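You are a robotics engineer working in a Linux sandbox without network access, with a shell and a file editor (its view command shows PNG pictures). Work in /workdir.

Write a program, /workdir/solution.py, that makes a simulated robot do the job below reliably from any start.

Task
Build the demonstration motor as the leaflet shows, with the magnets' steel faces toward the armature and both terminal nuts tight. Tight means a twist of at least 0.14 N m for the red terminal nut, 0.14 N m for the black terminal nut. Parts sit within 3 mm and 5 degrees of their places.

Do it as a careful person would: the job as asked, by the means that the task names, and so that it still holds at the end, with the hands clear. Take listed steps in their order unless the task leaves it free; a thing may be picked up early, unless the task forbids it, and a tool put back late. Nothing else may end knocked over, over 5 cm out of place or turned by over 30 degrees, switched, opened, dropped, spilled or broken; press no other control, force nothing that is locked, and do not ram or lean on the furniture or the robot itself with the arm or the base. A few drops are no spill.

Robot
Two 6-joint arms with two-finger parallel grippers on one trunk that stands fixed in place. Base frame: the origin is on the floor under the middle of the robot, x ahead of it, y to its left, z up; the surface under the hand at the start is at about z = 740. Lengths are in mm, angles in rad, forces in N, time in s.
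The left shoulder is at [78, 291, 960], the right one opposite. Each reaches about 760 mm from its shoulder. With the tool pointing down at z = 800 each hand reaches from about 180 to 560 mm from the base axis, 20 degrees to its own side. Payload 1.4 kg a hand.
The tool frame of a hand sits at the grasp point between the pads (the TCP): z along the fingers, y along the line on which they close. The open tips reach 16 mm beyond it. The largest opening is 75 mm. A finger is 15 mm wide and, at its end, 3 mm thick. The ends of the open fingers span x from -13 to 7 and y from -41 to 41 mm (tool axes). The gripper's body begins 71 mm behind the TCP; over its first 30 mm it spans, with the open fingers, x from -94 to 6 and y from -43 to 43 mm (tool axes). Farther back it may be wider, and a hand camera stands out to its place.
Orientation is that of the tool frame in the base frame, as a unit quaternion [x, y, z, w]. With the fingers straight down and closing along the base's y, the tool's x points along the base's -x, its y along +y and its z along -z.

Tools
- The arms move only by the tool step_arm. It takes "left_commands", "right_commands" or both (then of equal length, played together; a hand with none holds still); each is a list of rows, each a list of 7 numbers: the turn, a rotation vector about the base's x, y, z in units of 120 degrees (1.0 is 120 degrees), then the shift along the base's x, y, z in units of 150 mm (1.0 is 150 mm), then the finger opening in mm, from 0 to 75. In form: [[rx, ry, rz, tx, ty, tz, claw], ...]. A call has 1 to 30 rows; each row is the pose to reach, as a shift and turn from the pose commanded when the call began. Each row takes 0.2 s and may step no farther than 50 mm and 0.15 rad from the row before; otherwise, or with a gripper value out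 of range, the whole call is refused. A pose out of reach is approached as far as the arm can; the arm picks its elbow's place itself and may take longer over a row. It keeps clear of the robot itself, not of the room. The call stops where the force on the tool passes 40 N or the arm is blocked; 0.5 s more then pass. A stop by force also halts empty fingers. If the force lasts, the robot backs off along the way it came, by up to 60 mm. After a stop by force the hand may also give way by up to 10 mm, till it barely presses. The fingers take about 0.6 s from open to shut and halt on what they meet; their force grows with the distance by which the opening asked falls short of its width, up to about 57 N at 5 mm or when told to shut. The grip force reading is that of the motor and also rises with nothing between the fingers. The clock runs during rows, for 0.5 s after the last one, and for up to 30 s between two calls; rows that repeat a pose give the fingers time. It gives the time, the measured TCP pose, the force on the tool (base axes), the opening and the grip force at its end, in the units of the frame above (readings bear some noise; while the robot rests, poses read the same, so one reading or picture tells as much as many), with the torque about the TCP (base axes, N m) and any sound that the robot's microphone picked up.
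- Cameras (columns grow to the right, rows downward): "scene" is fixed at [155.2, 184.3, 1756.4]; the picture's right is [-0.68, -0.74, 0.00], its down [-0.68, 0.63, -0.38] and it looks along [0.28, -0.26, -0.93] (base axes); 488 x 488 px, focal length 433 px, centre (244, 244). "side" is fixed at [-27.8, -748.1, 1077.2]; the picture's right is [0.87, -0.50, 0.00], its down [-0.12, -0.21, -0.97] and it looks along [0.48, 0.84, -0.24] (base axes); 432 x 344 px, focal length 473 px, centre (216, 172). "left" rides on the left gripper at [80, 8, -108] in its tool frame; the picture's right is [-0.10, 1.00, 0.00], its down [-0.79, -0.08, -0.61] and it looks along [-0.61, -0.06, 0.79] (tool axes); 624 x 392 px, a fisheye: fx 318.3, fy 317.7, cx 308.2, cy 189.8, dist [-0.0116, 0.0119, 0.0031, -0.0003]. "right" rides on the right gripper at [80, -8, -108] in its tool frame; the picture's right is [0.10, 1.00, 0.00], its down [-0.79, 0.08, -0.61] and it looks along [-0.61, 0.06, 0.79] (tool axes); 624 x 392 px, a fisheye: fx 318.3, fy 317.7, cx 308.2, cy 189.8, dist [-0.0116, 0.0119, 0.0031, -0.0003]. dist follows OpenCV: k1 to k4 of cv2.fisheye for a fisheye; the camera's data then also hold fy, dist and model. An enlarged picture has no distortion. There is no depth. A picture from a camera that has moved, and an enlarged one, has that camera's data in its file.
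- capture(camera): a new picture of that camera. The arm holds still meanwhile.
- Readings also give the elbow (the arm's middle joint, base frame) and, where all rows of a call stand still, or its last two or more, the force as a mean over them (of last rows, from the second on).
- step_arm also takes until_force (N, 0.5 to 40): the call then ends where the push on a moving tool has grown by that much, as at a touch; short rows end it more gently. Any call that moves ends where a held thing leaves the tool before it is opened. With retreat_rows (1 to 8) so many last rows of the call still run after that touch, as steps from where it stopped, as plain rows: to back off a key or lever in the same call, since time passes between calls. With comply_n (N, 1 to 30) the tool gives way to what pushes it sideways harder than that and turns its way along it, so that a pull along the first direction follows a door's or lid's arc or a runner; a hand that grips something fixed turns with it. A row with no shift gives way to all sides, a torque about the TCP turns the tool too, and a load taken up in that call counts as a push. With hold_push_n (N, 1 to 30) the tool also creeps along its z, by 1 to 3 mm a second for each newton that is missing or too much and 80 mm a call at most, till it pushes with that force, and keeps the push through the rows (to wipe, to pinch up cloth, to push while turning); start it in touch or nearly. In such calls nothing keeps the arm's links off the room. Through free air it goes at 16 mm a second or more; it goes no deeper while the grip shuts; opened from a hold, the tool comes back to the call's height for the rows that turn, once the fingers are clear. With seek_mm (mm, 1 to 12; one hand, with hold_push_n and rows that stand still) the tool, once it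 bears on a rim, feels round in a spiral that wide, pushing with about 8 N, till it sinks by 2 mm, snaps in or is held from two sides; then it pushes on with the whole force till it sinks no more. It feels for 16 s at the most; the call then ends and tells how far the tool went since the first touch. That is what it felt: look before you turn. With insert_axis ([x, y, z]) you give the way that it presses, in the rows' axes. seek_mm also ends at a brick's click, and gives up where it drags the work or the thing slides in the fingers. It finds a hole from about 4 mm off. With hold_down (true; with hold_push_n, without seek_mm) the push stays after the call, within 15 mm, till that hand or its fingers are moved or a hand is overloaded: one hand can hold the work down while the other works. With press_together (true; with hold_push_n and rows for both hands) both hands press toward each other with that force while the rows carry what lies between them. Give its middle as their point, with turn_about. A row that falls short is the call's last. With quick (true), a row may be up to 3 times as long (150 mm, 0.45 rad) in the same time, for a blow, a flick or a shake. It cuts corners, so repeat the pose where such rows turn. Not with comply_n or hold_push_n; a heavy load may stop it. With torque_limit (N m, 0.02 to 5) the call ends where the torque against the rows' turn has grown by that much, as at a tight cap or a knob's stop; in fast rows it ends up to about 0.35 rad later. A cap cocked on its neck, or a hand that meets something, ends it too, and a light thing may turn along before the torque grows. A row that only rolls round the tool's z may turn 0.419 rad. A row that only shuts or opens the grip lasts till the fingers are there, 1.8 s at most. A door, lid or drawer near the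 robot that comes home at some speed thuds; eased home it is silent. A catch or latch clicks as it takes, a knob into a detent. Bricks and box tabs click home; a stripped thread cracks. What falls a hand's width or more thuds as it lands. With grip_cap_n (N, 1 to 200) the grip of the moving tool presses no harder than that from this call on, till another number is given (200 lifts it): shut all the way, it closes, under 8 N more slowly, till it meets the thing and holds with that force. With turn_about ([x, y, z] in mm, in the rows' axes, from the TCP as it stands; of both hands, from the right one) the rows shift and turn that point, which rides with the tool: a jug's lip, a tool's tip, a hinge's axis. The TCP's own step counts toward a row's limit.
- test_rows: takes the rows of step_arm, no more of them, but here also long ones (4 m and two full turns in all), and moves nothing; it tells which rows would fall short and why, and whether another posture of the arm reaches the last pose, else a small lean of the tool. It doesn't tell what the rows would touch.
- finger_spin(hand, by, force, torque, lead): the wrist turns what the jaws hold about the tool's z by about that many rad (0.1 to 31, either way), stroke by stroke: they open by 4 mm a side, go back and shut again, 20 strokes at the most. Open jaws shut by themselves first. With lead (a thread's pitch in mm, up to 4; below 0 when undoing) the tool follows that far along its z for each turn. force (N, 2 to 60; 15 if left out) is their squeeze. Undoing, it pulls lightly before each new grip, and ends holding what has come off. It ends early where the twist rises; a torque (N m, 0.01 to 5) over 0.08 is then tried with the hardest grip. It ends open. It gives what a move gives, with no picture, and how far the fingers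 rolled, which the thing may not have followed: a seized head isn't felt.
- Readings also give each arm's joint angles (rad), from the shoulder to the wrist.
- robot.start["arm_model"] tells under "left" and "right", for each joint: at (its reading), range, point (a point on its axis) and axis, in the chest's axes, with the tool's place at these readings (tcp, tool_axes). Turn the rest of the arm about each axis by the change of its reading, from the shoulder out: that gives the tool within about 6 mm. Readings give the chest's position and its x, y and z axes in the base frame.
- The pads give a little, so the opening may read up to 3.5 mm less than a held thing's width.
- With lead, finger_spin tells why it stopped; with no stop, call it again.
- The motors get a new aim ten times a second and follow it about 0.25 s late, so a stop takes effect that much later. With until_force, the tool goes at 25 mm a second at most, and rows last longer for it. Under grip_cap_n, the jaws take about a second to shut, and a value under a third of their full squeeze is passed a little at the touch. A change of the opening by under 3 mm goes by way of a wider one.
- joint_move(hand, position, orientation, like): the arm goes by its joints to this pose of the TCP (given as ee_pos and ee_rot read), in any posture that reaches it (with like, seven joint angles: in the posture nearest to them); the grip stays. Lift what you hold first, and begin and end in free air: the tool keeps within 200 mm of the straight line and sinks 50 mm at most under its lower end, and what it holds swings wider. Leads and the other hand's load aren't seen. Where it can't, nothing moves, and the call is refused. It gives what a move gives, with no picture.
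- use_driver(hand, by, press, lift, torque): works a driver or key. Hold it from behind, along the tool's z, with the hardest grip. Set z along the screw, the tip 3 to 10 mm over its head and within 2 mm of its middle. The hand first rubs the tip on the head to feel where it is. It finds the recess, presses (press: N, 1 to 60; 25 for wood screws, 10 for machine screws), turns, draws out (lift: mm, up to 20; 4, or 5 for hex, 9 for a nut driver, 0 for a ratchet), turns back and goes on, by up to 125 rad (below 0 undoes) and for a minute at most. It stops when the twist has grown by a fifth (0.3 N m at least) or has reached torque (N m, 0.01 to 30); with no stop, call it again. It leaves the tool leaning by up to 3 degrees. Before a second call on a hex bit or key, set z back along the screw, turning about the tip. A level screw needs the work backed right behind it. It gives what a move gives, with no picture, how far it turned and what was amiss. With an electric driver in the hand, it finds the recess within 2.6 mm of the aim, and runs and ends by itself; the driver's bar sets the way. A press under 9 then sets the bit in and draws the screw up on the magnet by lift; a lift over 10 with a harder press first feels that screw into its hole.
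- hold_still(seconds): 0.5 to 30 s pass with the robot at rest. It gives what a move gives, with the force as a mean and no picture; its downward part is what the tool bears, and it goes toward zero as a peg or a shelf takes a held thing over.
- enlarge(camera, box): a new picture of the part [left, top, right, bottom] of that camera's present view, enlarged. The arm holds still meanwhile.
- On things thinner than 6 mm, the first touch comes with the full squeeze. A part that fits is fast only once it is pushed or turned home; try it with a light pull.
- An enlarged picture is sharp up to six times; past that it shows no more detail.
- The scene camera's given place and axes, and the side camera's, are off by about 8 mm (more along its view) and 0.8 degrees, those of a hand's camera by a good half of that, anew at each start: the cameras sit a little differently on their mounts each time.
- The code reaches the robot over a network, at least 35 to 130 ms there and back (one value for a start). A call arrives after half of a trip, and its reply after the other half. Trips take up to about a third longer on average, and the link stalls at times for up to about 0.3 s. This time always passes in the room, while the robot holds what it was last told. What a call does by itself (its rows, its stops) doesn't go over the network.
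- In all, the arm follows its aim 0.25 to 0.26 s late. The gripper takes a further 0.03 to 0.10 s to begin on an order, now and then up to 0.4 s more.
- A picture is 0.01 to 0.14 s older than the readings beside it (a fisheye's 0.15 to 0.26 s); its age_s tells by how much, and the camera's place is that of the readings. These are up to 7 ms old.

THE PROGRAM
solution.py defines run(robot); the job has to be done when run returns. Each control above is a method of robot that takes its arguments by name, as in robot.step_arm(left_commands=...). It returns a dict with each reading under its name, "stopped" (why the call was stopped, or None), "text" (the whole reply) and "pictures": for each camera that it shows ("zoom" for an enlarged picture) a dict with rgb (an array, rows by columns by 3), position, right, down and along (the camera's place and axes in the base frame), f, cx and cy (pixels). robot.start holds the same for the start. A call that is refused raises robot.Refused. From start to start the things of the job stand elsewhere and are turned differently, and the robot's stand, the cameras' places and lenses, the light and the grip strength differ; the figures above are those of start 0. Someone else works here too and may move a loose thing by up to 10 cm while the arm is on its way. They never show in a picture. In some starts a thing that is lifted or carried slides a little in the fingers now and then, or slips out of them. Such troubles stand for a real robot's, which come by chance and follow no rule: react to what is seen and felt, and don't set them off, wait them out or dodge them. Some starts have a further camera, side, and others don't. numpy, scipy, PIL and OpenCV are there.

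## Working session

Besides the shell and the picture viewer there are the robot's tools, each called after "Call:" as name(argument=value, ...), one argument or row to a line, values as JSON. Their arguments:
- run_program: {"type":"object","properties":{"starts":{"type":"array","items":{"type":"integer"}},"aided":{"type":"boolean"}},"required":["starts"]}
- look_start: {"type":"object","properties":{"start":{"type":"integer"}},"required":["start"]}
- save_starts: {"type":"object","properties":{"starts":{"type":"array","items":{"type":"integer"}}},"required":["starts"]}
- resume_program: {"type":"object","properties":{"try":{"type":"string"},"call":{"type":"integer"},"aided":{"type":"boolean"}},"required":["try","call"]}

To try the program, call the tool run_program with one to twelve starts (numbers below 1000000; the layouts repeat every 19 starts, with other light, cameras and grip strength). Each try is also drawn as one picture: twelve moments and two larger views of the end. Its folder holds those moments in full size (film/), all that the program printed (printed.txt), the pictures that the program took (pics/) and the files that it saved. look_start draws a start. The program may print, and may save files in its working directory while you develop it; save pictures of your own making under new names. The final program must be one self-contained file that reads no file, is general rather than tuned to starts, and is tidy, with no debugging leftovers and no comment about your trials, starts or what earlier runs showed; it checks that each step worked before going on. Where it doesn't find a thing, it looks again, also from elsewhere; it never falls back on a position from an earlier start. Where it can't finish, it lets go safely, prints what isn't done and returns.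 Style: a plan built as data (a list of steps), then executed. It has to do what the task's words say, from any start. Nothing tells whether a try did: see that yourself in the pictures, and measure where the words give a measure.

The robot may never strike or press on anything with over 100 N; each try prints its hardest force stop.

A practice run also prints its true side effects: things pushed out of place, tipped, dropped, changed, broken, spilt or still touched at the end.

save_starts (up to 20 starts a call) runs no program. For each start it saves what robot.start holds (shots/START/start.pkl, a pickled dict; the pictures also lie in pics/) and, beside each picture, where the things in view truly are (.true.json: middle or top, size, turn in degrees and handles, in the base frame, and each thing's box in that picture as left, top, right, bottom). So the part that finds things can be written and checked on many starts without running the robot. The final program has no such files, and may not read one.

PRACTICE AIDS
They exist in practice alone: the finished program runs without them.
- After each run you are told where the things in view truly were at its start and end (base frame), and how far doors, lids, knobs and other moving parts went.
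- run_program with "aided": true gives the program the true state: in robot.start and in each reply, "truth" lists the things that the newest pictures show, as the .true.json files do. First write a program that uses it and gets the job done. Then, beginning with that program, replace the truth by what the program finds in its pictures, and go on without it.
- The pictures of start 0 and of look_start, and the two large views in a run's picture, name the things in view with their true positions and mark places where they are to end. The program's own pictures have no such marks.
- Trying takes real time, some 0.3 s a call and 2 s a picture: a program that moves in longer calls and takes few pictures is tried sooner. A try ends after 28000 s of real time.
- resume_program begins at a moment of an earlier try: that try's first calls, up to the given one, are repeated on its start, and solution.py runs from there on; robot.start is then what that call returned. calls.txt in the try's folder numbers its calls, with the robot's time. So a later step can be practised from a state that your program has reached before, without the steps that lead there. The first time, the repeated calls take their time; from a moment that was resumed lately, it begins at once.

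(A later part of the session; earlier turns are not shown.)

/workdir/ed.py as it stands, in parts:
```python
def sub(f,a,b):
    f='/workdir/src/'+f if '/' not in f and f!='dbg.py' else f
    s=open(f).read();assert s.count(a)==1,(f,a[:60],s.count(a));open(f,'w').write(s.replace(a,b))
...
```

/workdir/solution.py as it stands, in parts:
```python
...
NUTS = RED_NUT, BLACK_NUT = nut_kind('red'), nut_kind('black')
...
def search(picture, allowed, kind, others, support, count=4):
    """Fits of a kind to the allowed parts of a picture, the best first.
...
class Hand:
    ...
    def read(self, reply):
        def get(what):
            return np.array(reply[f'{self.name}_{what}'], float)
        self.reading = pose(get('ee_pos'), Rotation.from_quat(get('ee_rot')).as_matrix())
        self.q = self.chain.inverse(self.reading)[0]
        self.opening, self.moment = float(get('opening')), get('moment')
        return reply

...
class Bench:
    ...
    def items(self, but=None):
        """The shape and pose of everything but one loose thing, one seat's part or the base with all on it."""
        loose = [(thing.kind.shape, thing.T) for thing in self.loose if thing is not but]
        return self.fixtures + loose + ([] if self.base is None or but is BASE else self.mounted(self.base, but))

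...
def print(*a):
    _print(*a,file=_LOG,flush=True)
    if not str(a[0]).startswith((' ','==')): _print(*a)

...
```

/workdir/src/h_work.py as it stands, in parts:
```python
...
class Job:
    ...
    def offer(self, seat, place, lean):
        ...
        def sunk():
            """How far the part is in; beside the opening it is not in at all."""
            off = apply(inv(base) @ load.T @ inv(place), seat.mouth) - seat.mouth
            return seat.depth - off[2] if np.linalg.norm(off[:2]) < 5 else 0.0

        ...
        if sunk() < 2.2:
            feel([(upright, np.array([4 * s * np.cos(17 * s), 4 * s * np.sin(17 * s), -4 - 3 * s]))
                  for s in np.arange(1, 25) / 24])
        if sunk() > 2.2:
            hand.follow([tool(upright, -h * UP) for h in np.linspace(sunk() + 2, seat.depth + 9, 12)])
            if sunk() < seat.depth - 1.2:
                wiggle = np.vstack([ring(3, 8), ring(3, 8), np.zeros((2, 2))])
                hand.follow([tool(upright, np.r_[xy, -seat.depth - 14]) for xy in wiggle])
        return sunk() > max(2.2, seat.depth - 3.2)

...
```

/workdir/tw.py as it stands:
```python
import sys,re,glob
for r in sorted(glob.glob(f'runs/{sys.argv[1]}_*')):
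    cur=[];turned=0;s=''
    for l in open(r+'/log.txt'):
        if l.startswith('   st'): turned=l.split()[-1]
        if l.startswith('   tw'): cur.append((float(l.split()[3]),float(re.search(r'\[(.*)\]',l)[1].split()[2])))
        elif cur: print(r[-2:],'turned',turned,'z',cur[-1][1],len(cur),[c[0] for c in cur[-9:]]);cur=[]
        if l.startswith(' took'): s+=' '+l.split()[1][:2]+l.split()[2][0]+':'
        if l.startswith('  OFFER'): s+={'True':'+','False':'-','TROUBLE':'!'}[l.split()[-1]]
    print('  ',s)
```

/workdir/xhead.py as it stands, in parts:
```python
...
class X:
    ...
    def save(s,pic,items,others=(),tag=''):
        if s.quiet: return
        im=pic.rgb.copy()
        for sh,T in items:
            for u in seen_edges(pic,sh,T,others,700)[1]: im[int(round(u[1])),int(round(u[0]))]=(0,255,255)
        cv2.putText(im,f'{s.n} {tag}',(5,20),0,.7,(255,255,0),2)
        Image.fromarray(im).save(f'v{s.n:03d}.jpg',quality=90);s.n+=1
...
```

```bash
cd /workdir && PYTHONPATH=. python3 - <<'E'
from ed import *
sub('h_work.py','''        return sunk() > max(2.2, seat.depth - 3.2)''','''        return sunk() > seat.depth - (0.6 if seat.kind in NUTS else 3.2)''')
E
./mk.sh && awk 'length>120 {print FILENAME": "FNR}' solution.py; python3 - <<'E'
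import ast,re,collections
s=open('/workdir/solution.py').read();t=ast.parse(s)
words=collections.Counter(re.findall(r'[A-Za-z_]\w*',s))
for n in ast.walk(t):
    if isinstance(n,(ast.FunctionDef,ast.ClassDef)) and words[n.name]<2: print('unused',n.name)
for n in t.body:
    if isinstance(n,ast.Assign):
        for x in ast.walk(n.targets[0]):
            if isinstance(x,ast.Name) and words[x.id]<2: print('unused',x.id)
print([l for l in s.split('\n') if 'open(' in l or 'truth' in l or 'print(' in l or 'pickle' in l])
print([l.strip() for l in s.split('\n') if re.search(r'#',l) and not l.startswith('# --')])
E
cp -r src data/src044; cp solution.py data/final044.py
```

```text
unused run
["            print(f'{name}: {trouble}')", "            print('Not done:', '; '.join(step[0] for step in PLAN[number:]))", "    print('The motor is built and both nuts are tight.')"]
['# Rigid poses (4 x 4 matrices, mm)', '# Arm kinematics', '# Shapes: unions of convex solids, with the edges that a camera can see on them', "# Pictures, and fitting a shape's edges to them", '# How each paint can look: middles and widths in log red / green, log blue / green and log brightness,', "# all counted from the table's green. Tops, sides and glare differ, and bare metal mirrors its surroundings.", '# The kit and the gripper, in mm', '# Half the outline of the letter on top of each magnet; the other half is this one turned about.', '# Sections of a finger: z, how far back it reaches in x, and how thick it is.', '# Calibration: one least-squares estimate of both arms, the cameras and the things on the table', '# A height map of the table, for keeping the gripper clear of things', '# Finding things in a picture', '# One arm with its gripper and camera', '# Choosing grips, and where the base should stand',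 '# What is where on the table', '# The whole table, from the scene camera or from a raised hand', '# Single things, close up', '# The work', '# Twists as the wrist reads them (N m, its own friction included): briefly, and for long where the pads slip.', '# Looking', '# Picking up and putting down', '# Seating a part', '# Tightening a nut', '# Getting out of trouble', '# The plan, as the leaflet has it']
```

Call:
run_program(
  starts=[82,83,84,85,86,95],
)

```text
start 82: the program ran to its end; ended at 1333 s after 623 calls; force stops 0; side effects: none; picture: runs/044_start82/film.png
truly, at the start (base frame, mm): motor base middle [461.0, -85.0, 760.0], turned 13.0 degrees; armature middle [590.0, 165.0, 774.0], turned -90.0 degrees; bearing post middle [470.0, 180.0, 771.0], turned -90.0 degrees; red field magnet middle [617.0, -196.0, 770.0], turned 179.0 degrees; brush holder middle [533.0, -479.0, 762.0], turned -163.0 degrees; bearing post middle [470.0, 120.0, 771.0], turned -90.0 degrees; blue field magnet middle [481.0, -272.0, 770.0], turned -139.0 degrees; brush holder middle [550.0, -235.0, 762.0], turned 103.0 degrees; red terminal nut middle [630.0, -340.0, 747.0], turned -49.0 degrees; black terminal nut middle [354.0, -371.0, 747.0], turned 23.0 degrees
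truly, at the end (base frame, mm): motor base middle [394.0, -56.0, 760.0], turned 31.0 degrees; armature middle [394.0, -55.0, 796.0], turned 31.0 degrees; bearing post middle [449.0, -23.0, 777.0], turned -149.0 degrees; red field magnet middle [392.0, -94.0, 783.0], turned 31.0 degrees; brush holder middle [407.0, -11.0, 781.0], turned -149.0 degrees; bearing post middle [339.0, -88.0, 777.0], turned -149.0 degrees; blue field magnet middle [359.0, -39.0, 783.0], turned -149.0 degrees; brush holder middle [440.0, -65.0, 781.0], turned 30.0 degrees; red terminal nut middle [447.0, -78.0, 779.0], turned -18.0 degrees; black terminal nut middle [400.0, 1.0, 779.0], turned -21.0 degrees
The motor is built and both nuts are tight.

start 83: the program ran to its end; ended at 1285 s after 583 calls; force stops 0; side effects: none; picture: runs/044_start83/film.png
truly, at the start (base frame, mm): motor base middle [398.0, -11.0, 760.0], turned 4.0 degrees; armature middle [640.0, 165.0, 774.0], turned -90.0 degrees; bearing post middle [520.0, 180.0, 771.0], turned -90.0 degrees; red field magnet middle [508.0, -272.0, 770.0], turned -46.0 degrees; brush holder middle [618.0, -187.0, 762.0], turned -8.0 degrees; bearing post middle [520.0, 120.0, 771.0], turned -90.0 degrees; blue field magnet middle [396.0, -314.0, 770.0], turned -153.0 degrees; brush holder middle [559.0, -122.0, 762.0], turned 11.0 degrees; red terminal nut middle [551.0, -209.0, 747.0], turned 174.0 degrees; black terminal nut middle [474.0, -136.0, 747.0], turned -135.0 degrees
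truly, at the end (base frame, mm): motor base middle [356.0, -30.0, 760.0], turned 24.0 degrees; armature middle [356.0, -29.0, 796.0], turned 24.0 degrees; bearing post middle [414.0, -4.0, 777.0], turned -156.0 degrees; red field magnet middle [348.0, -68.0, 783.0], turned 24.0 degrees; brush holder middle [400.0, -45.0, 781.0], turned 24.0 degrees; bearing post middle [297.0, -55.0, 777.0], turned -156.0 degrees; blue field magnet middle [323.0, -9.0, 783.0], turned -156.0 degrees; brush holder middle [374.0, 13.0, 781.0], turned -156.0 degrees; red terminal nut middle [406.0, -58.0, 779.0], turned -100.0 degrees; black terminal nut middle [369.0, 26.0, 779.0], turned 42.0 degrees
The motor is built and both nuts are tight.

start 84: the program ran to its end; ended at 1221 s after 567 calls; force stops 0; side effects: none; picture: runs/044_start84/film.png
truly, at the start (base frame, mm): motor base middle [413.0, -43.0, 760.0], turned 81.0 degrees; armature middle [590.0, 215.0, 774.0], turned -90.0 degrees; bearing post middle [470.0, 230.0, 771.0], turned -90.0 degrees; red field magnet middle [585.0, -105.0, 770.0], turned -57.0 degrees; brush holder middle [541.0, 64.0, 762.0], turned 129.0 degrees; bearing post middle [470.0, 170.0, 771.0], turned -90.0 degrees; blue field magnet middle [565.0, 4.0, 770.0], turned -55.0 degrees; brush holder middle [349.0, -437.0, 762.0], turned -164.0 degrees; red terminal nut middle [706.0, -267.0, 747.0], turned -139.0 degrees; black terminal nut middle [551.0, -299.0, 747.0], turned 113.0 degrees
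truly, at the end (base frame, mm): motor base middle [346.0, -45.0, 760.0], turned 42.0 degrees; armature middle [345.0, -45.0, 796.0], turned 42.0 degrees; bearing post middle [298.0, -88.0, 777.0], turned -138.0 degrees; red field magnet middle [351.0, -83.0, 783.0], turned 43.0 degrees; brush holder middle [392.0, -46.0, 781.0], turned 42.0 degrees; bearing post middle [393.0, -2.0, 777.0], turned -138.0 degrees; blue field magnet middle [308.0, -36.0, 783.0], turned -138.0 degrees; brush holder middle [350.0, 2.0, 781.0], turned -138.0 degrees; red terminal nut middle [402.0, -56.0, 779.0], turned -130.0 degrees; black terminal nut middle [340.0, 12.0, 779.0], turned 22.0 degrees
screw the black nut tight on the minus stud: stopped in row 11 (right hand): the held thing left the tool; the commanded pose is now the measured one
The motor is built and both nuts are tight.

start 85: the program ran to its end; ended at 1419 s after 678 calls; force stops 0; side effects: none; picture: runs/044_start85/film.png
truly, at the start (base frame, mm): motor base middle [394.0, -55.0, 760.0], turned -162.0 degrees; armature middle [640.0, 115.0, 774.0], turned -90.0 degrees; bearing post middle [520.0, 130.0, 771.0], turned -90.0 degrees; red field magnet middle [396.0, -195.0, 770.0], turned 51.0 degrees; brush holder middle [673.0, -308.0, 762.0], turned 42.0 degrees; bearing post middle [520.0, 70.0, 771.0], turned -90.0 degrees; blue field magnet middle [674.0, -393.0, 770.0], turned -142.0 degrees; brush holder middle [413.0, -370.0, 762.0], turned 9.0 degrees; red terminal nut middle [546.0, -343.0, 747.0], turned -92.0 degrees; black terminal nut middle [620.0, -236.0, 747.0], turned -119.0 degrees
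truly, at the end (base frame, mm): motor base middle [356.0, 0.0, 760.0], turned -144.0 degrees; armature middle [355.0, 0.0, 796.0], turned -143.0 degrees; bearing post middle [305.0, -38.0, 777.0], turned -144.0 degrees; red field magnet middle [355.0, 39.0, 783.0], turned -144.0 degrees; brush holder middle [310.0, 6.0, 781.0], turned -144.0 degrees; bearing post middle [408.0, 38.0, 777.0], turned -144.0 degrees; blue field magnet middle [393.0, -12.0, 783.0], turned 36.0 degrees; brush holder middle [347.0, -46.0, 781.0], turned 36.0 degrees; red terminal nut middle [302.0, 17.0, 779.0], turned 103.0 degrees; black terminal nut middle [356.0, -57.0, 779.0], turned 138.0 degrees
stand the blue magnet at S: stopped in row 23 (right hand): the held thing left the tool; the commanded pose is now the measured one
The motor is built and both nuts are tight.

start 86: the program ran to its end; ended at 1222 s after 579 calls; force stops 0; side effects: none; picture: runs/044_start86/film.png
truly, at the start (base frame, mm): motor base middle [357.0, 109.0, 760.0], turned 10.0 degrees; armature middle [590.0, 315.0, 774.0], turned -90.0 degrees; bearing post middle [470.0, 330.0, 771.0], turned -90.0 degrees; red field magnet middle [526.0, 111.0, 770.0], turned 2.0 degrees; brush holder middle [557.0, -377.0, 762.0], turned -143.0 degrees; bearing post middle [470.0, 270.0, 771.0], turned -90.0 degrees; blue field magnet middle [393.0, -109.0, 770.0], turned 12.0 degrees; brush holder middle [557.0, -57.0, 762.0], turned -56.0 degrees; red terminal nut middle [592.0, -252.0, 747.0], turned -50.0 degrees; black terminal nut middle [446.0, -39.0, 747.0], turned -29.0 degrees
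truly, at the end (base frame, mm): motor base middle [333.0, 13.0, 760.0], turned 50.0 degrees; armature middle [333.0, 12.0, 796.0], turned 50.0 degrees; bearing post middle [375.0, 61.0, 777.0], turned -130.0 degrees; red field magnet middle [343.0, -25.0, 783.0], turned 50.0 degrees; brush holder middle [331.0, 60.0, 781.0], turned -130.0 degrees; bearing post middle [292.0, -36.0, 777.0], turned -130.0 degrees; blue field magnet middle [295.0, 17.0, 783.0], turned -130.0 degrees; brush holder middle [379.0, 18.0, 781.0], turned 49.0 degrees; red terminal nut middle [390.0, 9.0, 779.0], turned 96.0 degrees; black terminal nut middle [320.0, 68.0, 779.0], turned -27.0 degrees
The motor is built and both nuts are tight.

start 95: the program ran to its end; ended at 1248 s after 566 calls; force stops 0; side effects: none; picture: runs/044_start95/film.png
truly, at the start (base frame, mm): motor base middle [561.0, 96.0, 760.0], turned -69.0 degrees; armature middle [590.0, 315.0, 774.0], turned -90.0 degrees; bearing post middle [470.0, 330.0, 771.0], turned -90.0 degrees; red field magnet middle [376.0, 16.0, 770.0], turned 122.0 degrees; brush holder middle [555.0, -93.0, 762.0], turned 37.0 degrees; bearing post middle [470.0, 270.0, 771.0], turned -90.0 degrees; blue field magnet middle [311.0, -224.0, 770.0], turned 67.0 degrees; brush holder middle [436.0, -347.0, 762.0], turned 60.0 degrees; red terminal nut middle [459.0, -133.0, 747.0], turned 143.0 degrees; black terminal nut middle [601.0, -82.0, 747.0], turned -3.0 degrees
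truly, at the end (base frame, mm): motor base middle [348.0, -10.0, 760.0], turned 31.0 degrees; armature middle [347.0, -10.0, 796.0], turned 31.0 degrees; bearing post middle [402.0, 23.0, 777.0], turned -149.0 degrees; red field magnet middle [345.0, -48.0, 783.0], turned 31.0 degrees; brush holder middle [393.0, -20.0, 781.0], turned 31.0 degrees; bearing post middle [292.0, -42.0, 777.0], turned -149.0 degrees; blue field magnet middle [312.0, 7.0, 783.0], turned -149.0 degrees; brush holder middle [361.0, 35.0, 781.0], turned -149.0 degrees; red terminal nut middle [400.0, -32.0, 779.0], turned -156.0 degrees; black terminal nut middle [353.0, 47.0, 779.0], turned -4.0 degrees
The motor is built and both nuts are tight.
```

Call:
run_program(
  starts=[87,88,89,91,92,93],
)

```text
start 87: the program ran to its end; ended at 1348 s after 643 calls; force stops 0; side effects: none; picture: runs/045_start87/film.png
truly, at the start (base frame, mm): motor base middle [429.0, 23.0, 760.0], turned -62.0 degrees; armature middle [590.0, 315.0, 774.0], turned -90.0 degrees; bearing post middle [470.0, 330.0, 771.0], turned -90.0 degrees; red field magnet middle [392.0, -145.0, 770.0], turned 82.0 degrees; brush holder middle [521.0, 183.0, 762.0], turned -3.0 degrees; bearing post middle [470.0, 270.0, 771.0], turned -90.0 degrees; blue field magnet middle [738.0, -256.0, 770.0], turned 132.0 degrees; brush holder middle [578.0, -16.0, 762.0], turned 65.0 degrees; red terminal nut middle [309.0, -155.0, 747.0], turned -126.0 degrees; black terminal nut middle [538.0, -254.0, 747.0], turned 38.0 degrees
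truly, at the end (base frame, mm): motor base middle [346.0, 10.0, 760.0], turned 35.0 degrees; armature middle [345.0, 9.0, 796.0], turned 35.0 degrees; bearing post middle [399.0, 46.0, 777.0], turned -145.0 degrees; red field magnet middle [346.0, -29.0, 783.0], turned 35.0 degrees; brush holder middle [356.0, 55.0, 781.0], turned -145.0 degrees; bearing post middle [294.0, -27.0, 777.0], turned -146.0 degrees; blue field magnet middle [310.0, 23.0, 783.0], turned -145.0 degrees; brush holder middle [392.0, 3.0, 781.0], turned 35.0 degrees; red terminal nut middle [400.0, -9.0, 779.0], turned -46.0 degrees; black terminal nut middle [348.0, 67.0, 779.0], turned 39.0 degrees
The motor is built and both nuts are tight.

start 88: the program ran to its end; ended at 1254 s after 566 calls; force stops 0; side effects: none; picture: runs/045_start88/film.png
truly, at the start (base frame, mm): motor base middle [375.0, -62.0, 760.0], turned -24.0 degrees; armature middle [590.0, 115.0, 774.0], turned -90.0 degrees; bearing post middle [470.0, 130.0, 771.0], turned -90.0 degrees; red field magnet middle [331.0, -513.0, 770.0], turned 46.0 degrees; brush holder middle [573.0, -176.0, 762.0], turned -144.0 degrees; bearing post middle [470.0, 70.0, 771.0], turned -90.0 degrees; blue field magnet middle [614.0, -398.0, 770.0], turned 16.0 degrees; brush holder middle [293.0, -432.0, 762.0], turned -145.0 degrees; red terminal nut middle [362.0, -228.0, 747.0], turned -178.0 degrees; black terminal nut middle [610.0, -242.0, 747.0], turned 121.0 degrees
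truly, at the end (base frame, mm): motor base middle [346.0, -68.0, 760.0], turned 13.0 degrees; armature middle [345.0, -67.0, 796.0], turned 13.0 degrees; bearing post middle [408.0, -53.0, 777.0], turned -167.0 degrees; red field magnet middle [332.0, -103.0, 783.0], turned 12.0 degrees; brush holder middle [372.0, -29.0, 781.0], turned -167.0 degrees; bearing post middle [284.0, -81.0, 777.0], turned -167.0 degrees; blue field magnet middle [318.0, -41.0, 783.0], turned -167.0 degrees; brush holder middle [386.0, -91.0, 781.0], turned 12.0 degrees; red terminal nut middle [389.0, -105.0, 779.0], turned 168.0 degrees; black terminal nut middle [369.0, -15.0, 779.0], turned -180.0 degrees
The motor is built and both nuts are tight.

start 89: the program ran to its end; ended at 1181 s after 568 calls; force stops 0; side effects: none; picture: runs/045_start89/film.png
truly, at the start (base frame, mm): motor base middle [502.0, 43.0, 760.0], turned -107.0 degrees; armature middle [640.0, 265.0, 774.0], turned -90.0 degrees; bearing post middle [520.0, 280.0, 771.0], turned -90.0 degrees; red field magnet middle [687.0, -149.0, 770.0], turned 33.0 degrees; brush holder middle [530.0, -164.0, 762.0], turned 35.0 degrees; bearing post middle [520.0, 220.0, 771.0], turned -90.0 degrees; blue field magnet middle [391.0, -302.0, 770.0], turned -32.0 degrees; brush holder middle [702.0, -331.0, 762.0], turned -80.0 degrees; red terminal nut middle [469.0, -132.0, 747.0], turned -162.0 degrees; black terminal nut middle [625.0, 23.0, 747.0], turned -79.0 degrees
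truly, at the end (base frame, mm): motor base middle [361.0, 22.0, 760.0], turned -144.0 degrees; armature middle [360.0, 21.0, 796.0], turned -144.0 degrees; bearing post middle [309.0, -15.0, 777.0], turned -144.0 degrees; red field magnet middle [360.0, 61.0, 783.0], turned -145.0 degrees; brush holder middle [352.0, -23.0, 781.0], turned 36.0 degrees; bearing post middle [413.0, 60.0, 777.0], turned -144.0 degrees; blue field magnet middle [397.0, 9.0, 783.0], turned 36.0 degrees; brush holder middle [315.0, 28.0, 781.0], turned -144.0 degrees; red terminal nut middle [306.0, 40.0, 779.0], turned 171.0 degrees; black terminal nut middle [360.0, -35.0, 779.0], turned -62.0 degrees
The motor is built and both nuts are tight.

start 91: the program ran to its end; ended at 1485 s after 669 calls; force stops 0; side effects: none; picture: runs/045_start91/film.png
truly, at the start (base frame, mm): motor base middle [542.0, -58.0, 760.0], turned -132.0 degrees; armature middle [590.0, 315.0, 774.0], turned -90.0 degrees; bearing post middle [470.0, 330.0, 771.0], turned -90.0 degrees; red field magnet middle [667.0, -318.0, 770.0], turned -112.0 degrees; brush holder middle [564.0, 147.0, 762.0], turned -140.0 degrees; bearing post middle [470.0, 270.0, 771.0], turned -90.0 degrees; blue field magnet middle [360.0, 53.0, 770.0], turned 83.0 degrees; brush holder middle [495.0, 108.0, 762.0], turned 77.0 degrees; red terminal nut middle [539.0, -249.0, 747.0], turned 168.0 degrees; black terminal nut middle [539.0, -361.0, 747.0], turned 50.0 degrees
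truly, at the end (base frame, mm): motor base middle [349.0, -7.0, 760.0], turned -73.0 degrees; armature middle [349.0, -8.0, 796.0], turned -73.0 degrees; bearing post middle [330.0, 54.0, 777.0], turned -73.0 degrees; red field magnet middle [312.0, 5.0, 783.0], turned -74.0 degrees; brush holder middle [329.0, -49.0, 781.0], turned -74.0 degrees; bearing post middle [368.0, -68.0, 777.0], turned -74.0 degrees; blue field magnet middle [373.0, 23.0, 783.0], turned 107.0 degrees; brush holder middle [389.0, -31.0, 781.0], turned 107.0 degrees; red terminal nut middle [315.0, -53.0, 779.0], turned 154.0 degrees; black terminal nut middle [403.0, -26.0, 779.0], turned 69.0 degrees
stand the red magnet at N: the red magnet does not go into its seat
The motor is built and both nuts are tight.

start 92: the program ran to its end; ended at 1221 s after 591 calls; force stops 0; side effects: none; picture: runs/045_start92/film.png
truly, at the start (base frame, mm): motor base middle [499.0, -24.0, 760.0], turned -98.0 degrees; armature middle [590.0, 215.0, 774.0], turned -90.0 degrees; bearing post middle [470.0, 230.0, 771.0], turned -90.0 degrees; red field magnet middle [468.0, -246.0, 770.0], turned -27.0 degrees; brush holder middle [618.0, -189.0, 762.0], turned 123.0 degrees; bearing post middle [470.0, 170.0, 771.0], turned -90.0 degrees; blue field magnet middle [397.0, -288.0, 770.0], turned -105.0 degrees; brush holder middle [605.0, -315.0, 762.0], turned 57.0 degrees; red terminal nut middle [405.0, -231.0, 747.0], turned 42.0 degrees; black terminal nut middle [313.0, -45.0, 747.0], turned -85.0 degrees
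truly, at the end (base frame, mm): motor base middle [358.0, 26.0, 760.0], turned -140.0 degrees; armature middle [357.0, 25.0, 796.0], turned -140.0 degrees; bearing post middle [309.0, -16.0, 777.0], turned -140.0 degrees; red field magnet middle [353.0, 65.0, 783.0], turned -140.0 degrees; brush holder middle [352.0, -20.0, 781.0], turned 41.0 degrees; bearing post middle [406.0, 68.0, 777.0], turned -140.0 degrees; blue field magnet middle [395.0, 16.0, 783.0], turned 40.0 degrees; brush holder middle [311.0, 28.0, 781.0], turned -140.0 degrees; red terminal nut middle [302.0, 39.0, 779.0], turned -72.0 degrees; black terminal nut middle [361.0, -31.0, 779.0], turned 77.0 degrees
The motor is built and both nuts are tight.

start 93: the program ran to its end; ended at 1301 s after 586 calls; force stops 0; side effects: none; picture: runs/045_start93/film.png
truly, at the start (base frame, mm): motor base middle [397.0, -19.0, 760.0], turned 26.0 degrees; armature middle [590.0, 215.0, 774.0], turned -90.0 degrees; bearing post middle [470.0, 230.0, 771.0], turned -90.0 degrees; red field magnet middle [405.0, -311.0, 770.0], turned 69.0 degrees; brush holder middle [535.0, -191.0, 762.0], turned -19.0 degrees; bearing post middle [470.0, 170.0, 771.0], turned -90.0 degrees; blue field magnet middle [543.0, 37.0, 770.0], turned -68.0 degrees; brush holder middle [399.0, -384.0, 762.0], turned 114.0 degrees; red terminal nut middle [652.0, -306.0, 747.0], turned -127.0 degrees; black terminal nut middle [616.0, -186.0, 747.0], turned 108.0 degrees
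truly, at the end (base frame, mm): motor base middle [362.0, -27.0, 760.0], turned 25.0 degrees; armature middle [363.0, -26.0, 796.0], turned 25.0 degrees; bearing post middle [305.0, -54.0, 777.0], turned -154.0 degrees; red field magnet middle [356.0, -65.0, 783.0], turned 25.0 degrees; brush holder middle [407.0, -41.0, 781.0], turned 25.0 degrees; bearing post middle [420.0, 1.0, 777.0], turned -155.0 degrees; blue field magnet middle [329.0, -7.0, 783.0], turned -155.0 degrees; brush holder middle [380.0, 17.0, 781.0], turned -155.0 degrees; red terminal nut middle [413.0, -54.0, 779.0], turned -153.0 degrees; black terminal nut middle [373.0, 29.0, 779.0], turned 59.0 degrees
screw the black nut tight on the minus stud: the black nut is not where it was
The motor is built and both nuts are tight.
```

```bash
cd /workdir && cmp solution.py data/final044.py && echo same; ls runs/045_start91 runs/045_start91/film; cat > ver.py <<'E'
import numpy as np
# base, armature, post, red magnet, holder, post, blue magnet, holder, red nut, black nut: x y z yaw (true, from the replies)
D={82:'394 -56 760 31;394 -55 796 31;449 -23 777 -149;392 -94 783 31;407 -11 781 -149;339 -88 777 -149;359 -39 783 -149;440 -65 781 30;447 -78 779 0;400 1 779 0',
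83:'356 -30 760 24;356 -29 796 24;414 -4 777 -156;348 -68 783 24;400 -45 781 24;297 -55 777 -156;323 -9 783 -156;374 13 781 -156;406 -58 779 0;369 26 779 0',
84:'346 -45 760 42;345 -45 796 42;298 -88 777 -138;351 -83 783 43;392 -46 781 42;393 -2 777 -138;308 -36 783 -138;350 2 781 -138;402 -56 779 0;340 12 779 0',
85:'356 0 760 -144;355 0 796 -143;305 -38 777 -144;355 39 783 -144;310 6 781 -144;408 38 777 -144;393 -12 783 36;347 -46 781 36;302 17 779 0;356 -57 779 0',
86:'333 13 760 50;333 12 796 50;375 61 777 -130;343 -25 783 50;331 60 781 -130;292 -36 777 -130;295 17 783 -130;379 18 781 49;390 9 779 0;320 68 779 0',
95:'348 -10 760 31;347 -10 796 31;402 23 777 -149;345 -48 783 31;393 -20 781 31;292 -42 777 -149;312 7 783 -149;361 35 781 -149;400 -32 779 0;353 47 779 0',
87:'346 10 760 35;345 9 796 35;399 46 777 -145;346 -29 783 35;356 55 781 -145;294 -27 777 -146;310 23 783 -145;392 3 781 35;400 -9 779 0;348 67 779 0',
88:'346 -68 760 13;345 -67 796 13;408 -53 777 -167;332 -103 783 12;372 -29 781 -167;284 -81 777 -167;318 -41 783 -167;386 -91 781 12;389 -105 779 0;369 -15 779 0',
89:'361 22 760 -144;360 21 796 -144;309 -15 777 -144;360 61 783 -145;352 -23 781 36;413 60 777 -144;397 9 783 36;315 28 781 -144;306 40 779 0;360 -35 779 0',
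91:'349 -7 760 -73;349 -8 796 -73;330 54 777 -73;312 5 783 -74;329 -49 781 -74;368 -68 777 -74;373 23 783 107;389 -31 781 107;315 -53 779 0;403 -26 779 0',
92:'358 26 760 -140;357 25 796 -140;309 -16 777 -140;353 65 783 -140;352 -20 781 41;406 68 777 -140;395 16 783 40;311 28 781 -140;302 39 779 0;361 -31 779 0',
93:'362 -27 760 25;363 -26 796 25;305 -54 777 -154;356 -65 783 25;407 -41 781 25;420 1 777 -155;329 -7 783 -155;380 17 781 -155;413 -54 779 0;373 29 779 0'}
post=[(64,0,0),(-64,0,0),(64,0,180),(-64,0,180)];hold=[(34,31.85,180),(34,-31.85,0)]
G=[[(0,0,0)],post,[(-22,-32,0)],hold,post,[(-22,32,180)],hold,[(34,-46,None)],[(34,46,None)]]
for s,t in D.items():
    P=np.array([r.split() for r in t.split(';')],float);a=np.radians(P[0,3]);R=np.array([[np.cos(a),np.sin(a)],[-np.sin(a),np.cos(a)]]);E=[]
    for p,g in zip(P[1:],G):
        q=R@(p[:2]-P[0,:2]);E.append(min(((np.hypot(*(q-c[:2])),0 if c[2] is None else abs((p[3]-P[0,3]-c[2]+180)%360-180)) for c in g),key=sum))
    print(s,'worst %.1f mm %.0f deg'%tuple(np.max(E,0)))
E
python3 ver.py; python3 tw.py 040 2>&1 | tail -12 | cut -c1-170
python3 - <<'E'
from PIL import Image
import glob
rs=sorted(glob.glob('/workdir/runs/04[45]_*'));print(Image.open(rs[0]+'/film.png').size)
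W=Image.new('RGB',(1440,1080))
for k,r in enumerate(rs):
    f=sorted(glob.glob(r+'/pics/*_zoom.png'),key=lambda f:int(f.split('/')[-1].split('_')[0]))[-1]
    W.paste(Image.open(f).convert('RGB').resize((360,360),Image.LANCZOS),(k%4*360,k//4*360))
W.save('/workdir/pics/m.png')
E
```

```text
same
runs/045_start91:
calls.txt
film
film.png
pics
printed.txt
solution.py

runs/045_start91/film:
00_0s.png
01_49s.png
02_103s.png
03_180s.png
04_254s.png
05_350s.png
06_486s.png
07_670s.png
08_877s.png
09_1086s.png
10_1271s.png
11_1485s.png
82 worst 1.0 mm 1 deg
83 worst 1.2 mm 0 deg
84 worst 1.0 mm 1 deg
85 worst 1.0 mm 1 deg
86 worst 1.3 mm 1 deg
95 worst 1.5 mm 0 deg
87 worst 1.4 mm 1 deg
88 worst 1.4 mm 1 deg
89 worst 1.4 mm 1 deg
91 worst 1.0 mm 1 deg
92 worst 1.4 mm 1 deg
93 worst 1.4 mm 1 deg
    rem: pol:---+ pol:--+ arl:+ blm:-+ rem:--+ brh:------+ brh: brh:+ bln:+
71 turned 37.5 z 795.3 8 [0.1, 0.03, 0.12, 0.16, 0.19, 0.17, 0.29, 0.27]
71 turned 37.5 z 796.5 9 [0.11, 0.13, 0.17, 0.15, 0.09, 0.17, 0.2, 0.25, 0.28]
    brh: pol:-+ pol:----+ arl: arl:-+ blm:-+ rem: rem: rem:--+ brh:+ brh: brh:+ bln:+ ren:+
76 turned 37.5 z 792.8 8 [0.12, 0.1, 0.13, 0.13, 0.18, 0.22, 0.24, 0.37]
76 turned 37.5 z 790.1 9 [0.14, 0.15, 0.13, 0.17, 0.18, 0.15, 0.25, 0.3, 0.26]
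    rem: pol:+ pol:+ arl:-+ blm:+ rem:--+ brh:+ brh: brh:-+ bln:-+ ren:--+
79 turned 37.5 z 794.5 7 [0.1, 0.15, 0.16, 0.17, 0.24, 0.21, 0.33]
79 turned 37.6 z 793.5 9 [0.09, 0.1, 0.16, 0.18, 0.18, 0.19, 0.24, 0.27, 0.31]
    pol:+ pol:+ arl:+ blm:-+ rem:+ brh: brh:+ brh: brh:+ bln:-+ ren: ren:+
(1280, 1000)
```

View /workdir/pics/m.png

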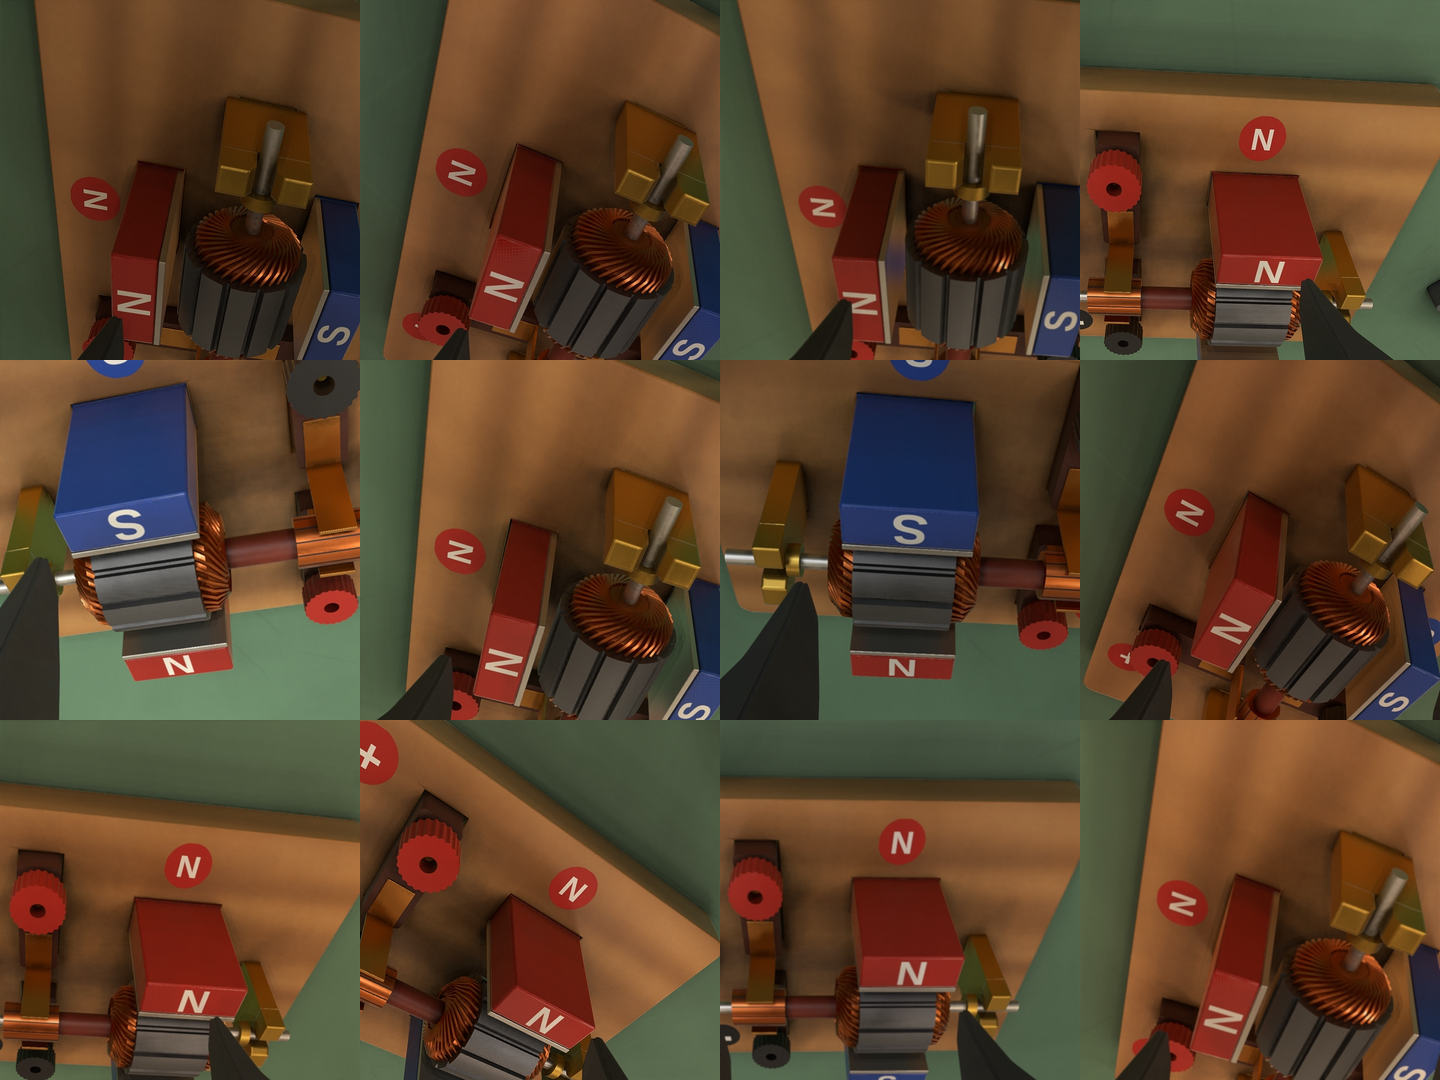

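View /workdir/runs/045_start91/film.png

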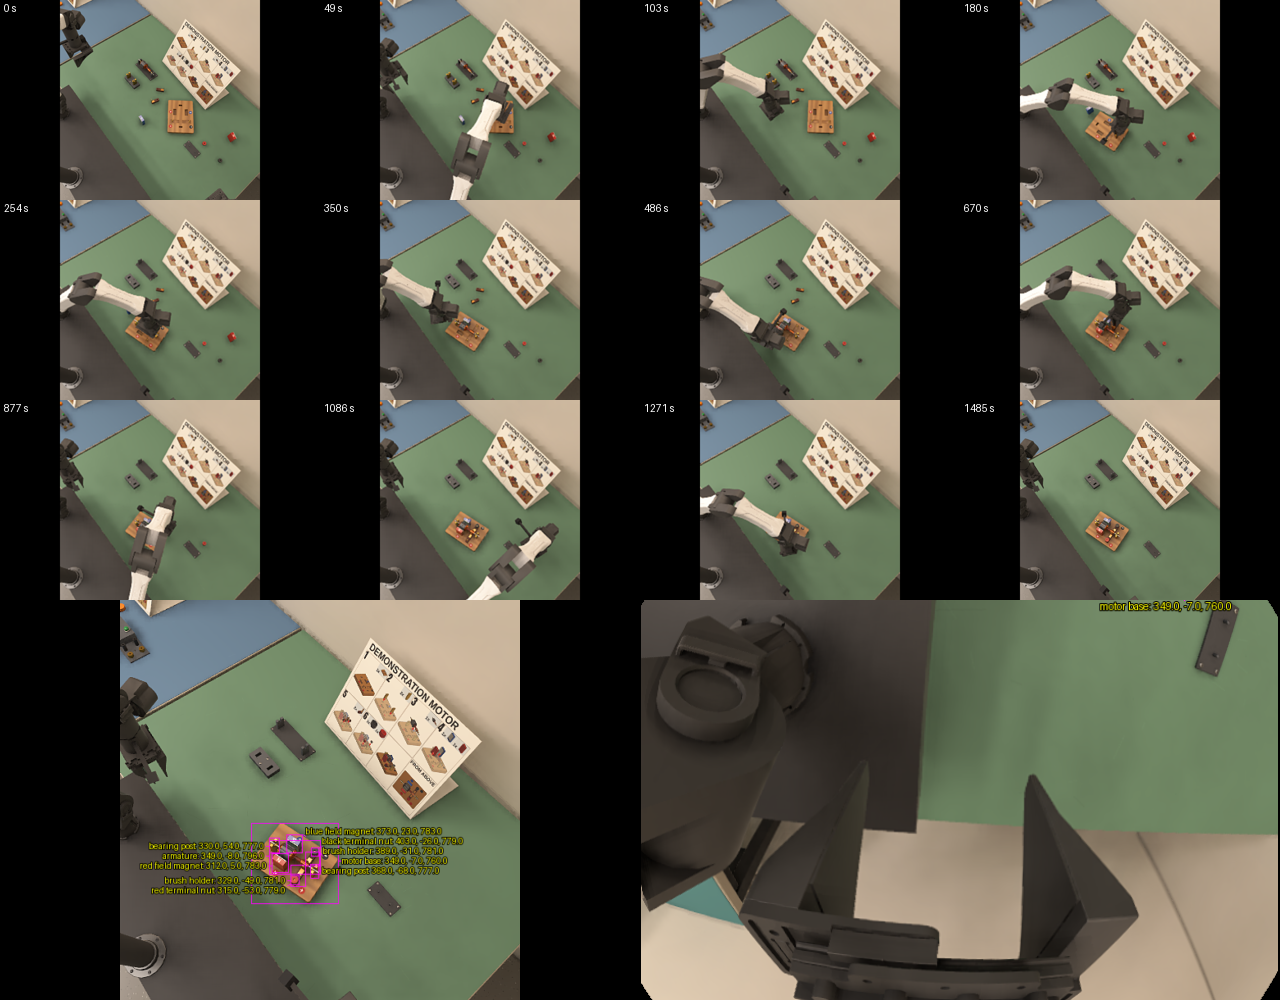

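Call:
run_program(
  starts=[90,94,96,97],
)

```text
start 90: the program ran to its end; ended at 1275 s after 597 calls; force stops 0; side effects: none; picture: runs/046_start90/film.png
truly, at the start (base frame, mm): motor base middle [461.0, 32.0, 760.0], turned 67.0 degrees; armature middle [590.0, 315.0, 774.0], turned -90.0 degrees; bearing post middle [470.0, 330.0, 771.0], turned -90.0 degrees; red field magnet middle [597.0, 10.0, 770.0], turned 109.0 degrees; brush holder middle [628.0, -96.0, 762.0], turned 41.0 degrees; bearing post middle [470.0, 270.0, 771.0], turned -90.0 degrees; blue field magnet middle [543.0, -139.0, 770.0], turned -149.0 degrees; brush holder middle [303.0, -100.0, 762.0], turned 180.0 degrees; red terminal nut middle [565.0, -282.0, 747.0], turned 114.0 degrees; black terminal nut middle [549.0, -218.0, 747.0], turned -179.0 degrees
truly, at the end (base frame, mm): motor base middle [360.0, -29.0, 760.0], turned 48.0 degrees; armature middle [359.0, -30.0, 796.0], turned 48.0 degrees; bearing post middle [317.0, -77.0, 777.0], turned -132.0 degrees; red field magnet middle [369.0, -67.0, 783.0], turned 48.0 degrees; brush holder middle [406.0, -25.0, 781.0], turned 48.0 degrees; bearing post middle [403.0, 19.0, 777.0], turned -132.0 degrees; blue field magnet middle [321.0, -24.0, 783.0], turned -132.0 degrees; brush holder middle [359.0, 18.0, 781.0], turned -132.0 degrees; red terminal nut middle [417.0, -35.0, 779.0], turned 157.0 degrees; black terminal nut middle [348.0, 27.0, 779.0], turned -46.0 degrees
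The motor is built and both nuts are tight.

start 94: the program ran to its end; ended at 1535 s after 713 calls; force stops 0; side effects: none; picture: runs/046_start94/film.png
truly, at the start (base frame, mm): motor base middle [542.0, 89.0, 760.0], turned 73.0 degrees; armature middle [590.0, 315.0, 774.0], turned -90.0 degrees; bearing post middle [470.0, 330.0, 771.0], turned -90.0 degrees; red field magnet middle [543.0, -283.0, 770.0], turned 109.0 degrees; brush holder middle [607.0, -293.0, 762.0], turned 83.0 degrees; bearing post middle [470.0, 270.0, 771.0], turned -90.0 degrees; blue field magnet middle [548.0, -80.0, 770.0], turned 70.0 degrees; brush holder middle [442.0, -86.0, 762.0], turned 81.0 degrees; red terminal nut middle [389.0, 140.0, 747.0], turned 144.0 degrees; black terminal nut middle [410.0, -204.0, 747.0], turned 19.0 degrees
truly, at the end (base frame, mm): motor base middle [381.0, -18.0, 760.0], turned 36.0 degrees; armature middle [381.0, -19.0, 796.0], turned 36.0 degrees; bearing post middle [433.0, 19.0, 777.0], turned -143.0 degrees; red field magnet middle [383.0, -57.0, 783.0], turned 36.0 degrees; brush holder middle [427.0, -23.0, 781.0], turned 37.0 degrees; bearing post middle [330.0, -57.0, 777.0], turned -144.0 degrees; blue field magnet middle [345.0, -6.0, 783.0], turned -143.0 degrees; brush holder middle [390.0, 27.0, 781.0], turned -143.0 degrees; red terminal nut middle [436.0, -35.0, 779.0], turned 101.0 degrees; black terminal nut middle [381.0, 39.0, 779.0], turned 124.0 degrees
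stand a post in the slot by the studs: the post does not go into its seat
The motor is built and both nuts are tight.

start 96: the program ran to its end; ended at 1090 s after 506 calls; force stops 0; side effects: none; picture: runs/046_start96/film.png
truly, at the start (base frame, mm): motor base middle [482.0, -54.0, 760.0], turned -1.0 degrees; armature middle [590.0, 215.0, 774.0], turned -90.0 degrees; bearing post middle [470.0, 230.0, 771.0], turned -90.0 degrees; red field magnet middle [407.0, -411.0, 770.0], turned -117.0 degrees; brush holder middle [536.0, -310.0, 762.0], turned -167.0 degrees; bearing post middle [470.0, 170.0, 771.0], turned -90.0 degrees; blue field magnet middle [466.0, 66.0, 770.0], turned -101.0 degrees; brush holder middle [521.0, -409.0, 762.0], turned 153.0 degrees; red terminal nut middle [514.0, -205.0, 747.0], turned 83.0 degrees; black terminal nut middle [437.0, -224.0, 747.0], turned 170.0 degrees
truly, at the end (base frame, mm): motor base middle [359.0, -58.0, 760.0], turned 17.0 degrees; armature middle [360.0, -58.0, 796.0], turned 17.0 degrees; bearing post middle [298.0, -76.0, 777.0], turned -163.0 degrees; red field magnet middle [347.0, -95.0, 783.0], turned 17.0 degrees; brush holder middle [401.0, -79.0, 781.0], turned 16.0 degrees; bearing post middle [421.0, -40.0, 777.0], turned -164.0 degrees; blue field magnet middle [329.0, -33.0, 783.0], turned -163.0 degrees; brush holder middle [383.0, -18.0, 781.0], turned -163.0 degrees; red terminal nut middle [405.0, -92.0, 779.0], turned 70.0 degrees; black terminal nut middle [379.0, -4.0, 779.0], turned 102.0 degrees
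The motor is built and both nuts are tight.

start 97: the program ran to its end; ended at 1293 s after 606 calls; force stops 0; side effects: none; picture: runs/046_start97/film.png
truly, at the start (base frame, mm): motor base middle [514.0, -84.0, 760.0], turned 89.0 degrees; armature middle [590.0, 165.0, 774.0], turned -90.0 degrees; bearing post middle [470.0, 180.0, 771.0], turned -90.0 degrees; red field magnet middle [461.0, -235.0, 770.0], turned 81.0 degrees; brush holder middle [414.0, 64.0, 762.0], turned -166.0 degrees; bearing post middle [470.0, 120.0, 771.0], turned -90.0 degrees; blue field magnet middle [567.0, -335.0, 770.0], turned -84.0 degrees; brush holder middle [397.0, -344.0, 762.0], turned 24.0 degrees; red terminal nut middle [517.0, -286.0, 747.0], turned -179.0 degrees; black terminal nut middle [323.0, -144.0, 747.0], turned 81.0 degrees
truly, at the end (base frame, mm): motor base middle [347.0, -2.0, 760.0], turned 68.0 degrees; armature middle [347.0, 0.0, 796.0], turned 68.0 degrees; bearing post middle [371.0, 58.0, 777.0], turned -112.0 degrees; red field magnet middle [368.0, -34.0, 783.0], turned 68.0 degrees; brush holder middle [389.0, 18.0, 781.0], turned 69.0 degrees; bearing post middle [322.0, -61.0, 777.0], turned -112.0 degrees; blue field magnet middle [309.0, -10.0, 783.0], turned -111.0 degrees; brush holder middle [330.0, 42.0, 781.0], turned -112.0 degrees; red terminal nut middle [402.0, 12.0, 779.0], turned -85.0 degrees; black terminal nut middle [317.0, 47.0, 779.0], turned -176.0 degrees
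screw the red nut tight on the plus stud: stopped in row 5 (left hand): the held thing left the tool; the commanded pose is now the measured one
The motor is built and both nuts are tight.
```

Call:
run_program(
  starts=[98,99,100],
)

```text
start 98: the program ran to its end; ended at 1274 s after 589 calls; force stops 0; side effects: none; picture: runs/047_start98/film.png
truly, at the start (base frame, mm): motor base middle [499.0, -150.0, 760.0], turned 30.0 degrees; armature middle [590.0, 115.0, 774.0], turned -90.0 degrees; bearing post middle [470.0, 130.0, 771.0], turned -90.0 degrees; red field magnet middle [529.0, -512.0, 770.0], turned -10.0 degrees; brush holder middle [661.0, -370.0, 762.0], turned -65.0 degrees; bearing post middle [470.0, 70.0, 771.0], turned -90.0 degrees; blue field magnet middle [486.0, -301.0, 770.0], turned -12.0 degrees; brush holder middle [553.0, -396.0, 762.0], turned 72.0 degrees; red terminal nut middle [480.0, -488.0, 750.0], turned -4.0 degrees; black terminal nut middle [648.0, -196.0, 747.0], turned -146.0 degrees
truly, at the end (base frame, mm): motor base middle [369.0, -88.0, 760.0], turned 49.0 degrees; armature middle [369.0, -88.0, 796.0], turned 48.0 degrees; bearing post middle [327.0, -136.0, 777.0], turned -131.0 degrees; red field magnet middle [379.0, -125.0, 783.0], turned 49.0 degrees; brush holder middle [416.0, -83.0, 781.0], turned 49.0 degrees; bearing post middle [412.0, -39.0, 777.0], turned -131.0 degrees; blue field magnet middle [331.0, -83.0, 783.0], turned -132.0 degrees; brush holder middle [368.0, -41.0, 781.0], turned -131.0 degrees; red terminal nut middle [426.0, -93.0, 779.0], turned 74.0 degrees; black terminal nut middle [357.0, -32.0, 779.0], turned 160.0 degrees
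The motor is built and both nuts are tight.

start 99: the program ran to its end; ended at 1189 s after 550 calls; force stops 0; side effects: none; picture: runs/047_start99/film.png
truly, at the start (base frame, mm): motor base middle [480.0, 28.0, 760.0], turned -12.0 degrees; armature middle [590.0, 215.0, 774.0], turned -90.0 degrees; bearing post middle [470.0, 230.0, 771.0], turned -90.0 degrees; red field magnet middle [497.0, -214.0, 770.0], turned 41.0 degrees; brush holder middle [566.0, -320.0, 762.0], turned 128.0 degrees; bearing post middle [470.0, 170.0, 771.0], turned -90.0 degrees; blue field magnet middle [636.0, 15.0, 770.0], turned 16.0 degrees; brush holder middle [343.0, -332.0, 762.0], turned -165.0 degrees; red terminal nut middle [389.0, -421.0, 747.0], turned -103.0 degrees; black terminal nut middle [566.0, -109.0, 747.0], turned 73.0 degrees
truly, at the end (base frame, mm): motor base middle [356.0, -25.0, 760.0], turned 27.0 degrees; armature middle [356.0, -25.0, 796.0], turned 27.0 degrees; bearing post middle [299.0, -54.0, 777.0], turned -152.0 degrees; red field magnet middle [352.0, -63.0, 783.0], turned 27.0 degrees; brush holder middle [402.0, -37.0, 781.0], turned 27.0 degrees; bearing post middle [413.0, 5.0, 777.0], turned -152.0 degrees; blue field magnet middle [322.0, -6.0, 783.0], turned -153.0 degrees; brush holder middle [372.0, 19.0, 781.0], turned -153.0 degrees; red terminal nut middle [408.0, -50.0, 779.0], turned 86.0 degrees; black terminal nut middle [365.0, 31.0, 779.0], turned 75.0 degrees
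The motor is built and both nuts are tight.

start 100: the program ran to its end; ended at 1180 s after 538 calls; force stops 0; side effects: none; picture: runs/047_start100/film.png
truly, at the start (base frame, mm): motor base middle [373.0, -17.0, 760.0], turned 10.0 degrees; armature middle [590.0, 215.0, 774.0], turned -90.0 degrees; bearing post middle [470.0, 230.0, 771.0], turned -90.0 degrees; red field magnet middle [446.0, -239.0, 770.0], turned -62.0 degrees; brush holder middle [639.0, 28.0, 762.0], turned -117.0 degrees; bearing post middle [470.0, 170.0, 771.0], turned -90.0 degrees; blue field magnet middle [567.0, -108.0, 770.0], turned 146.0 degrees; brush holder middle [457.0, -177.0, 762.0], turned 140.0 degrees; red terminal nut middle [567.0, -323.0, 747.0], turned 13.0 degrees; black terminal nut middle [555.0, -171.0, 747.0], turned 3.0 degrees
truly, at the end (base frame, mm): motor base middle [374.0, -17.0, 760.0], turned 10.0 degrees; armature middle [372.0, -17.0, 796.0], turned 9.0 degrees; bearing post middle [310.0, -28.0, 777.0], turned -170.0 degrees; red field magnet middle [357.0, -52.0, 783.0], turned 10.0 degrees; brush holder middle [412.0, -42.0, 781.0], turned 9.0 degrees; bearing post middle [437.0, -6.0, 777.0], turned -170.0 degrees; blue field magnet middle [346.0, 11.0, 783.0], turned -170.0 degrees; brush holder middle [402.0, 21.0, 781.0], turned -170.0 degrees; red terminal nut middle [415.0, -56.0, 779.0], turned 97.0 degrees; black terminal nut middle [399.0, 34.0, 779.0], turned 176.0 degrees
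The motor is built and both nuts are tight.
```

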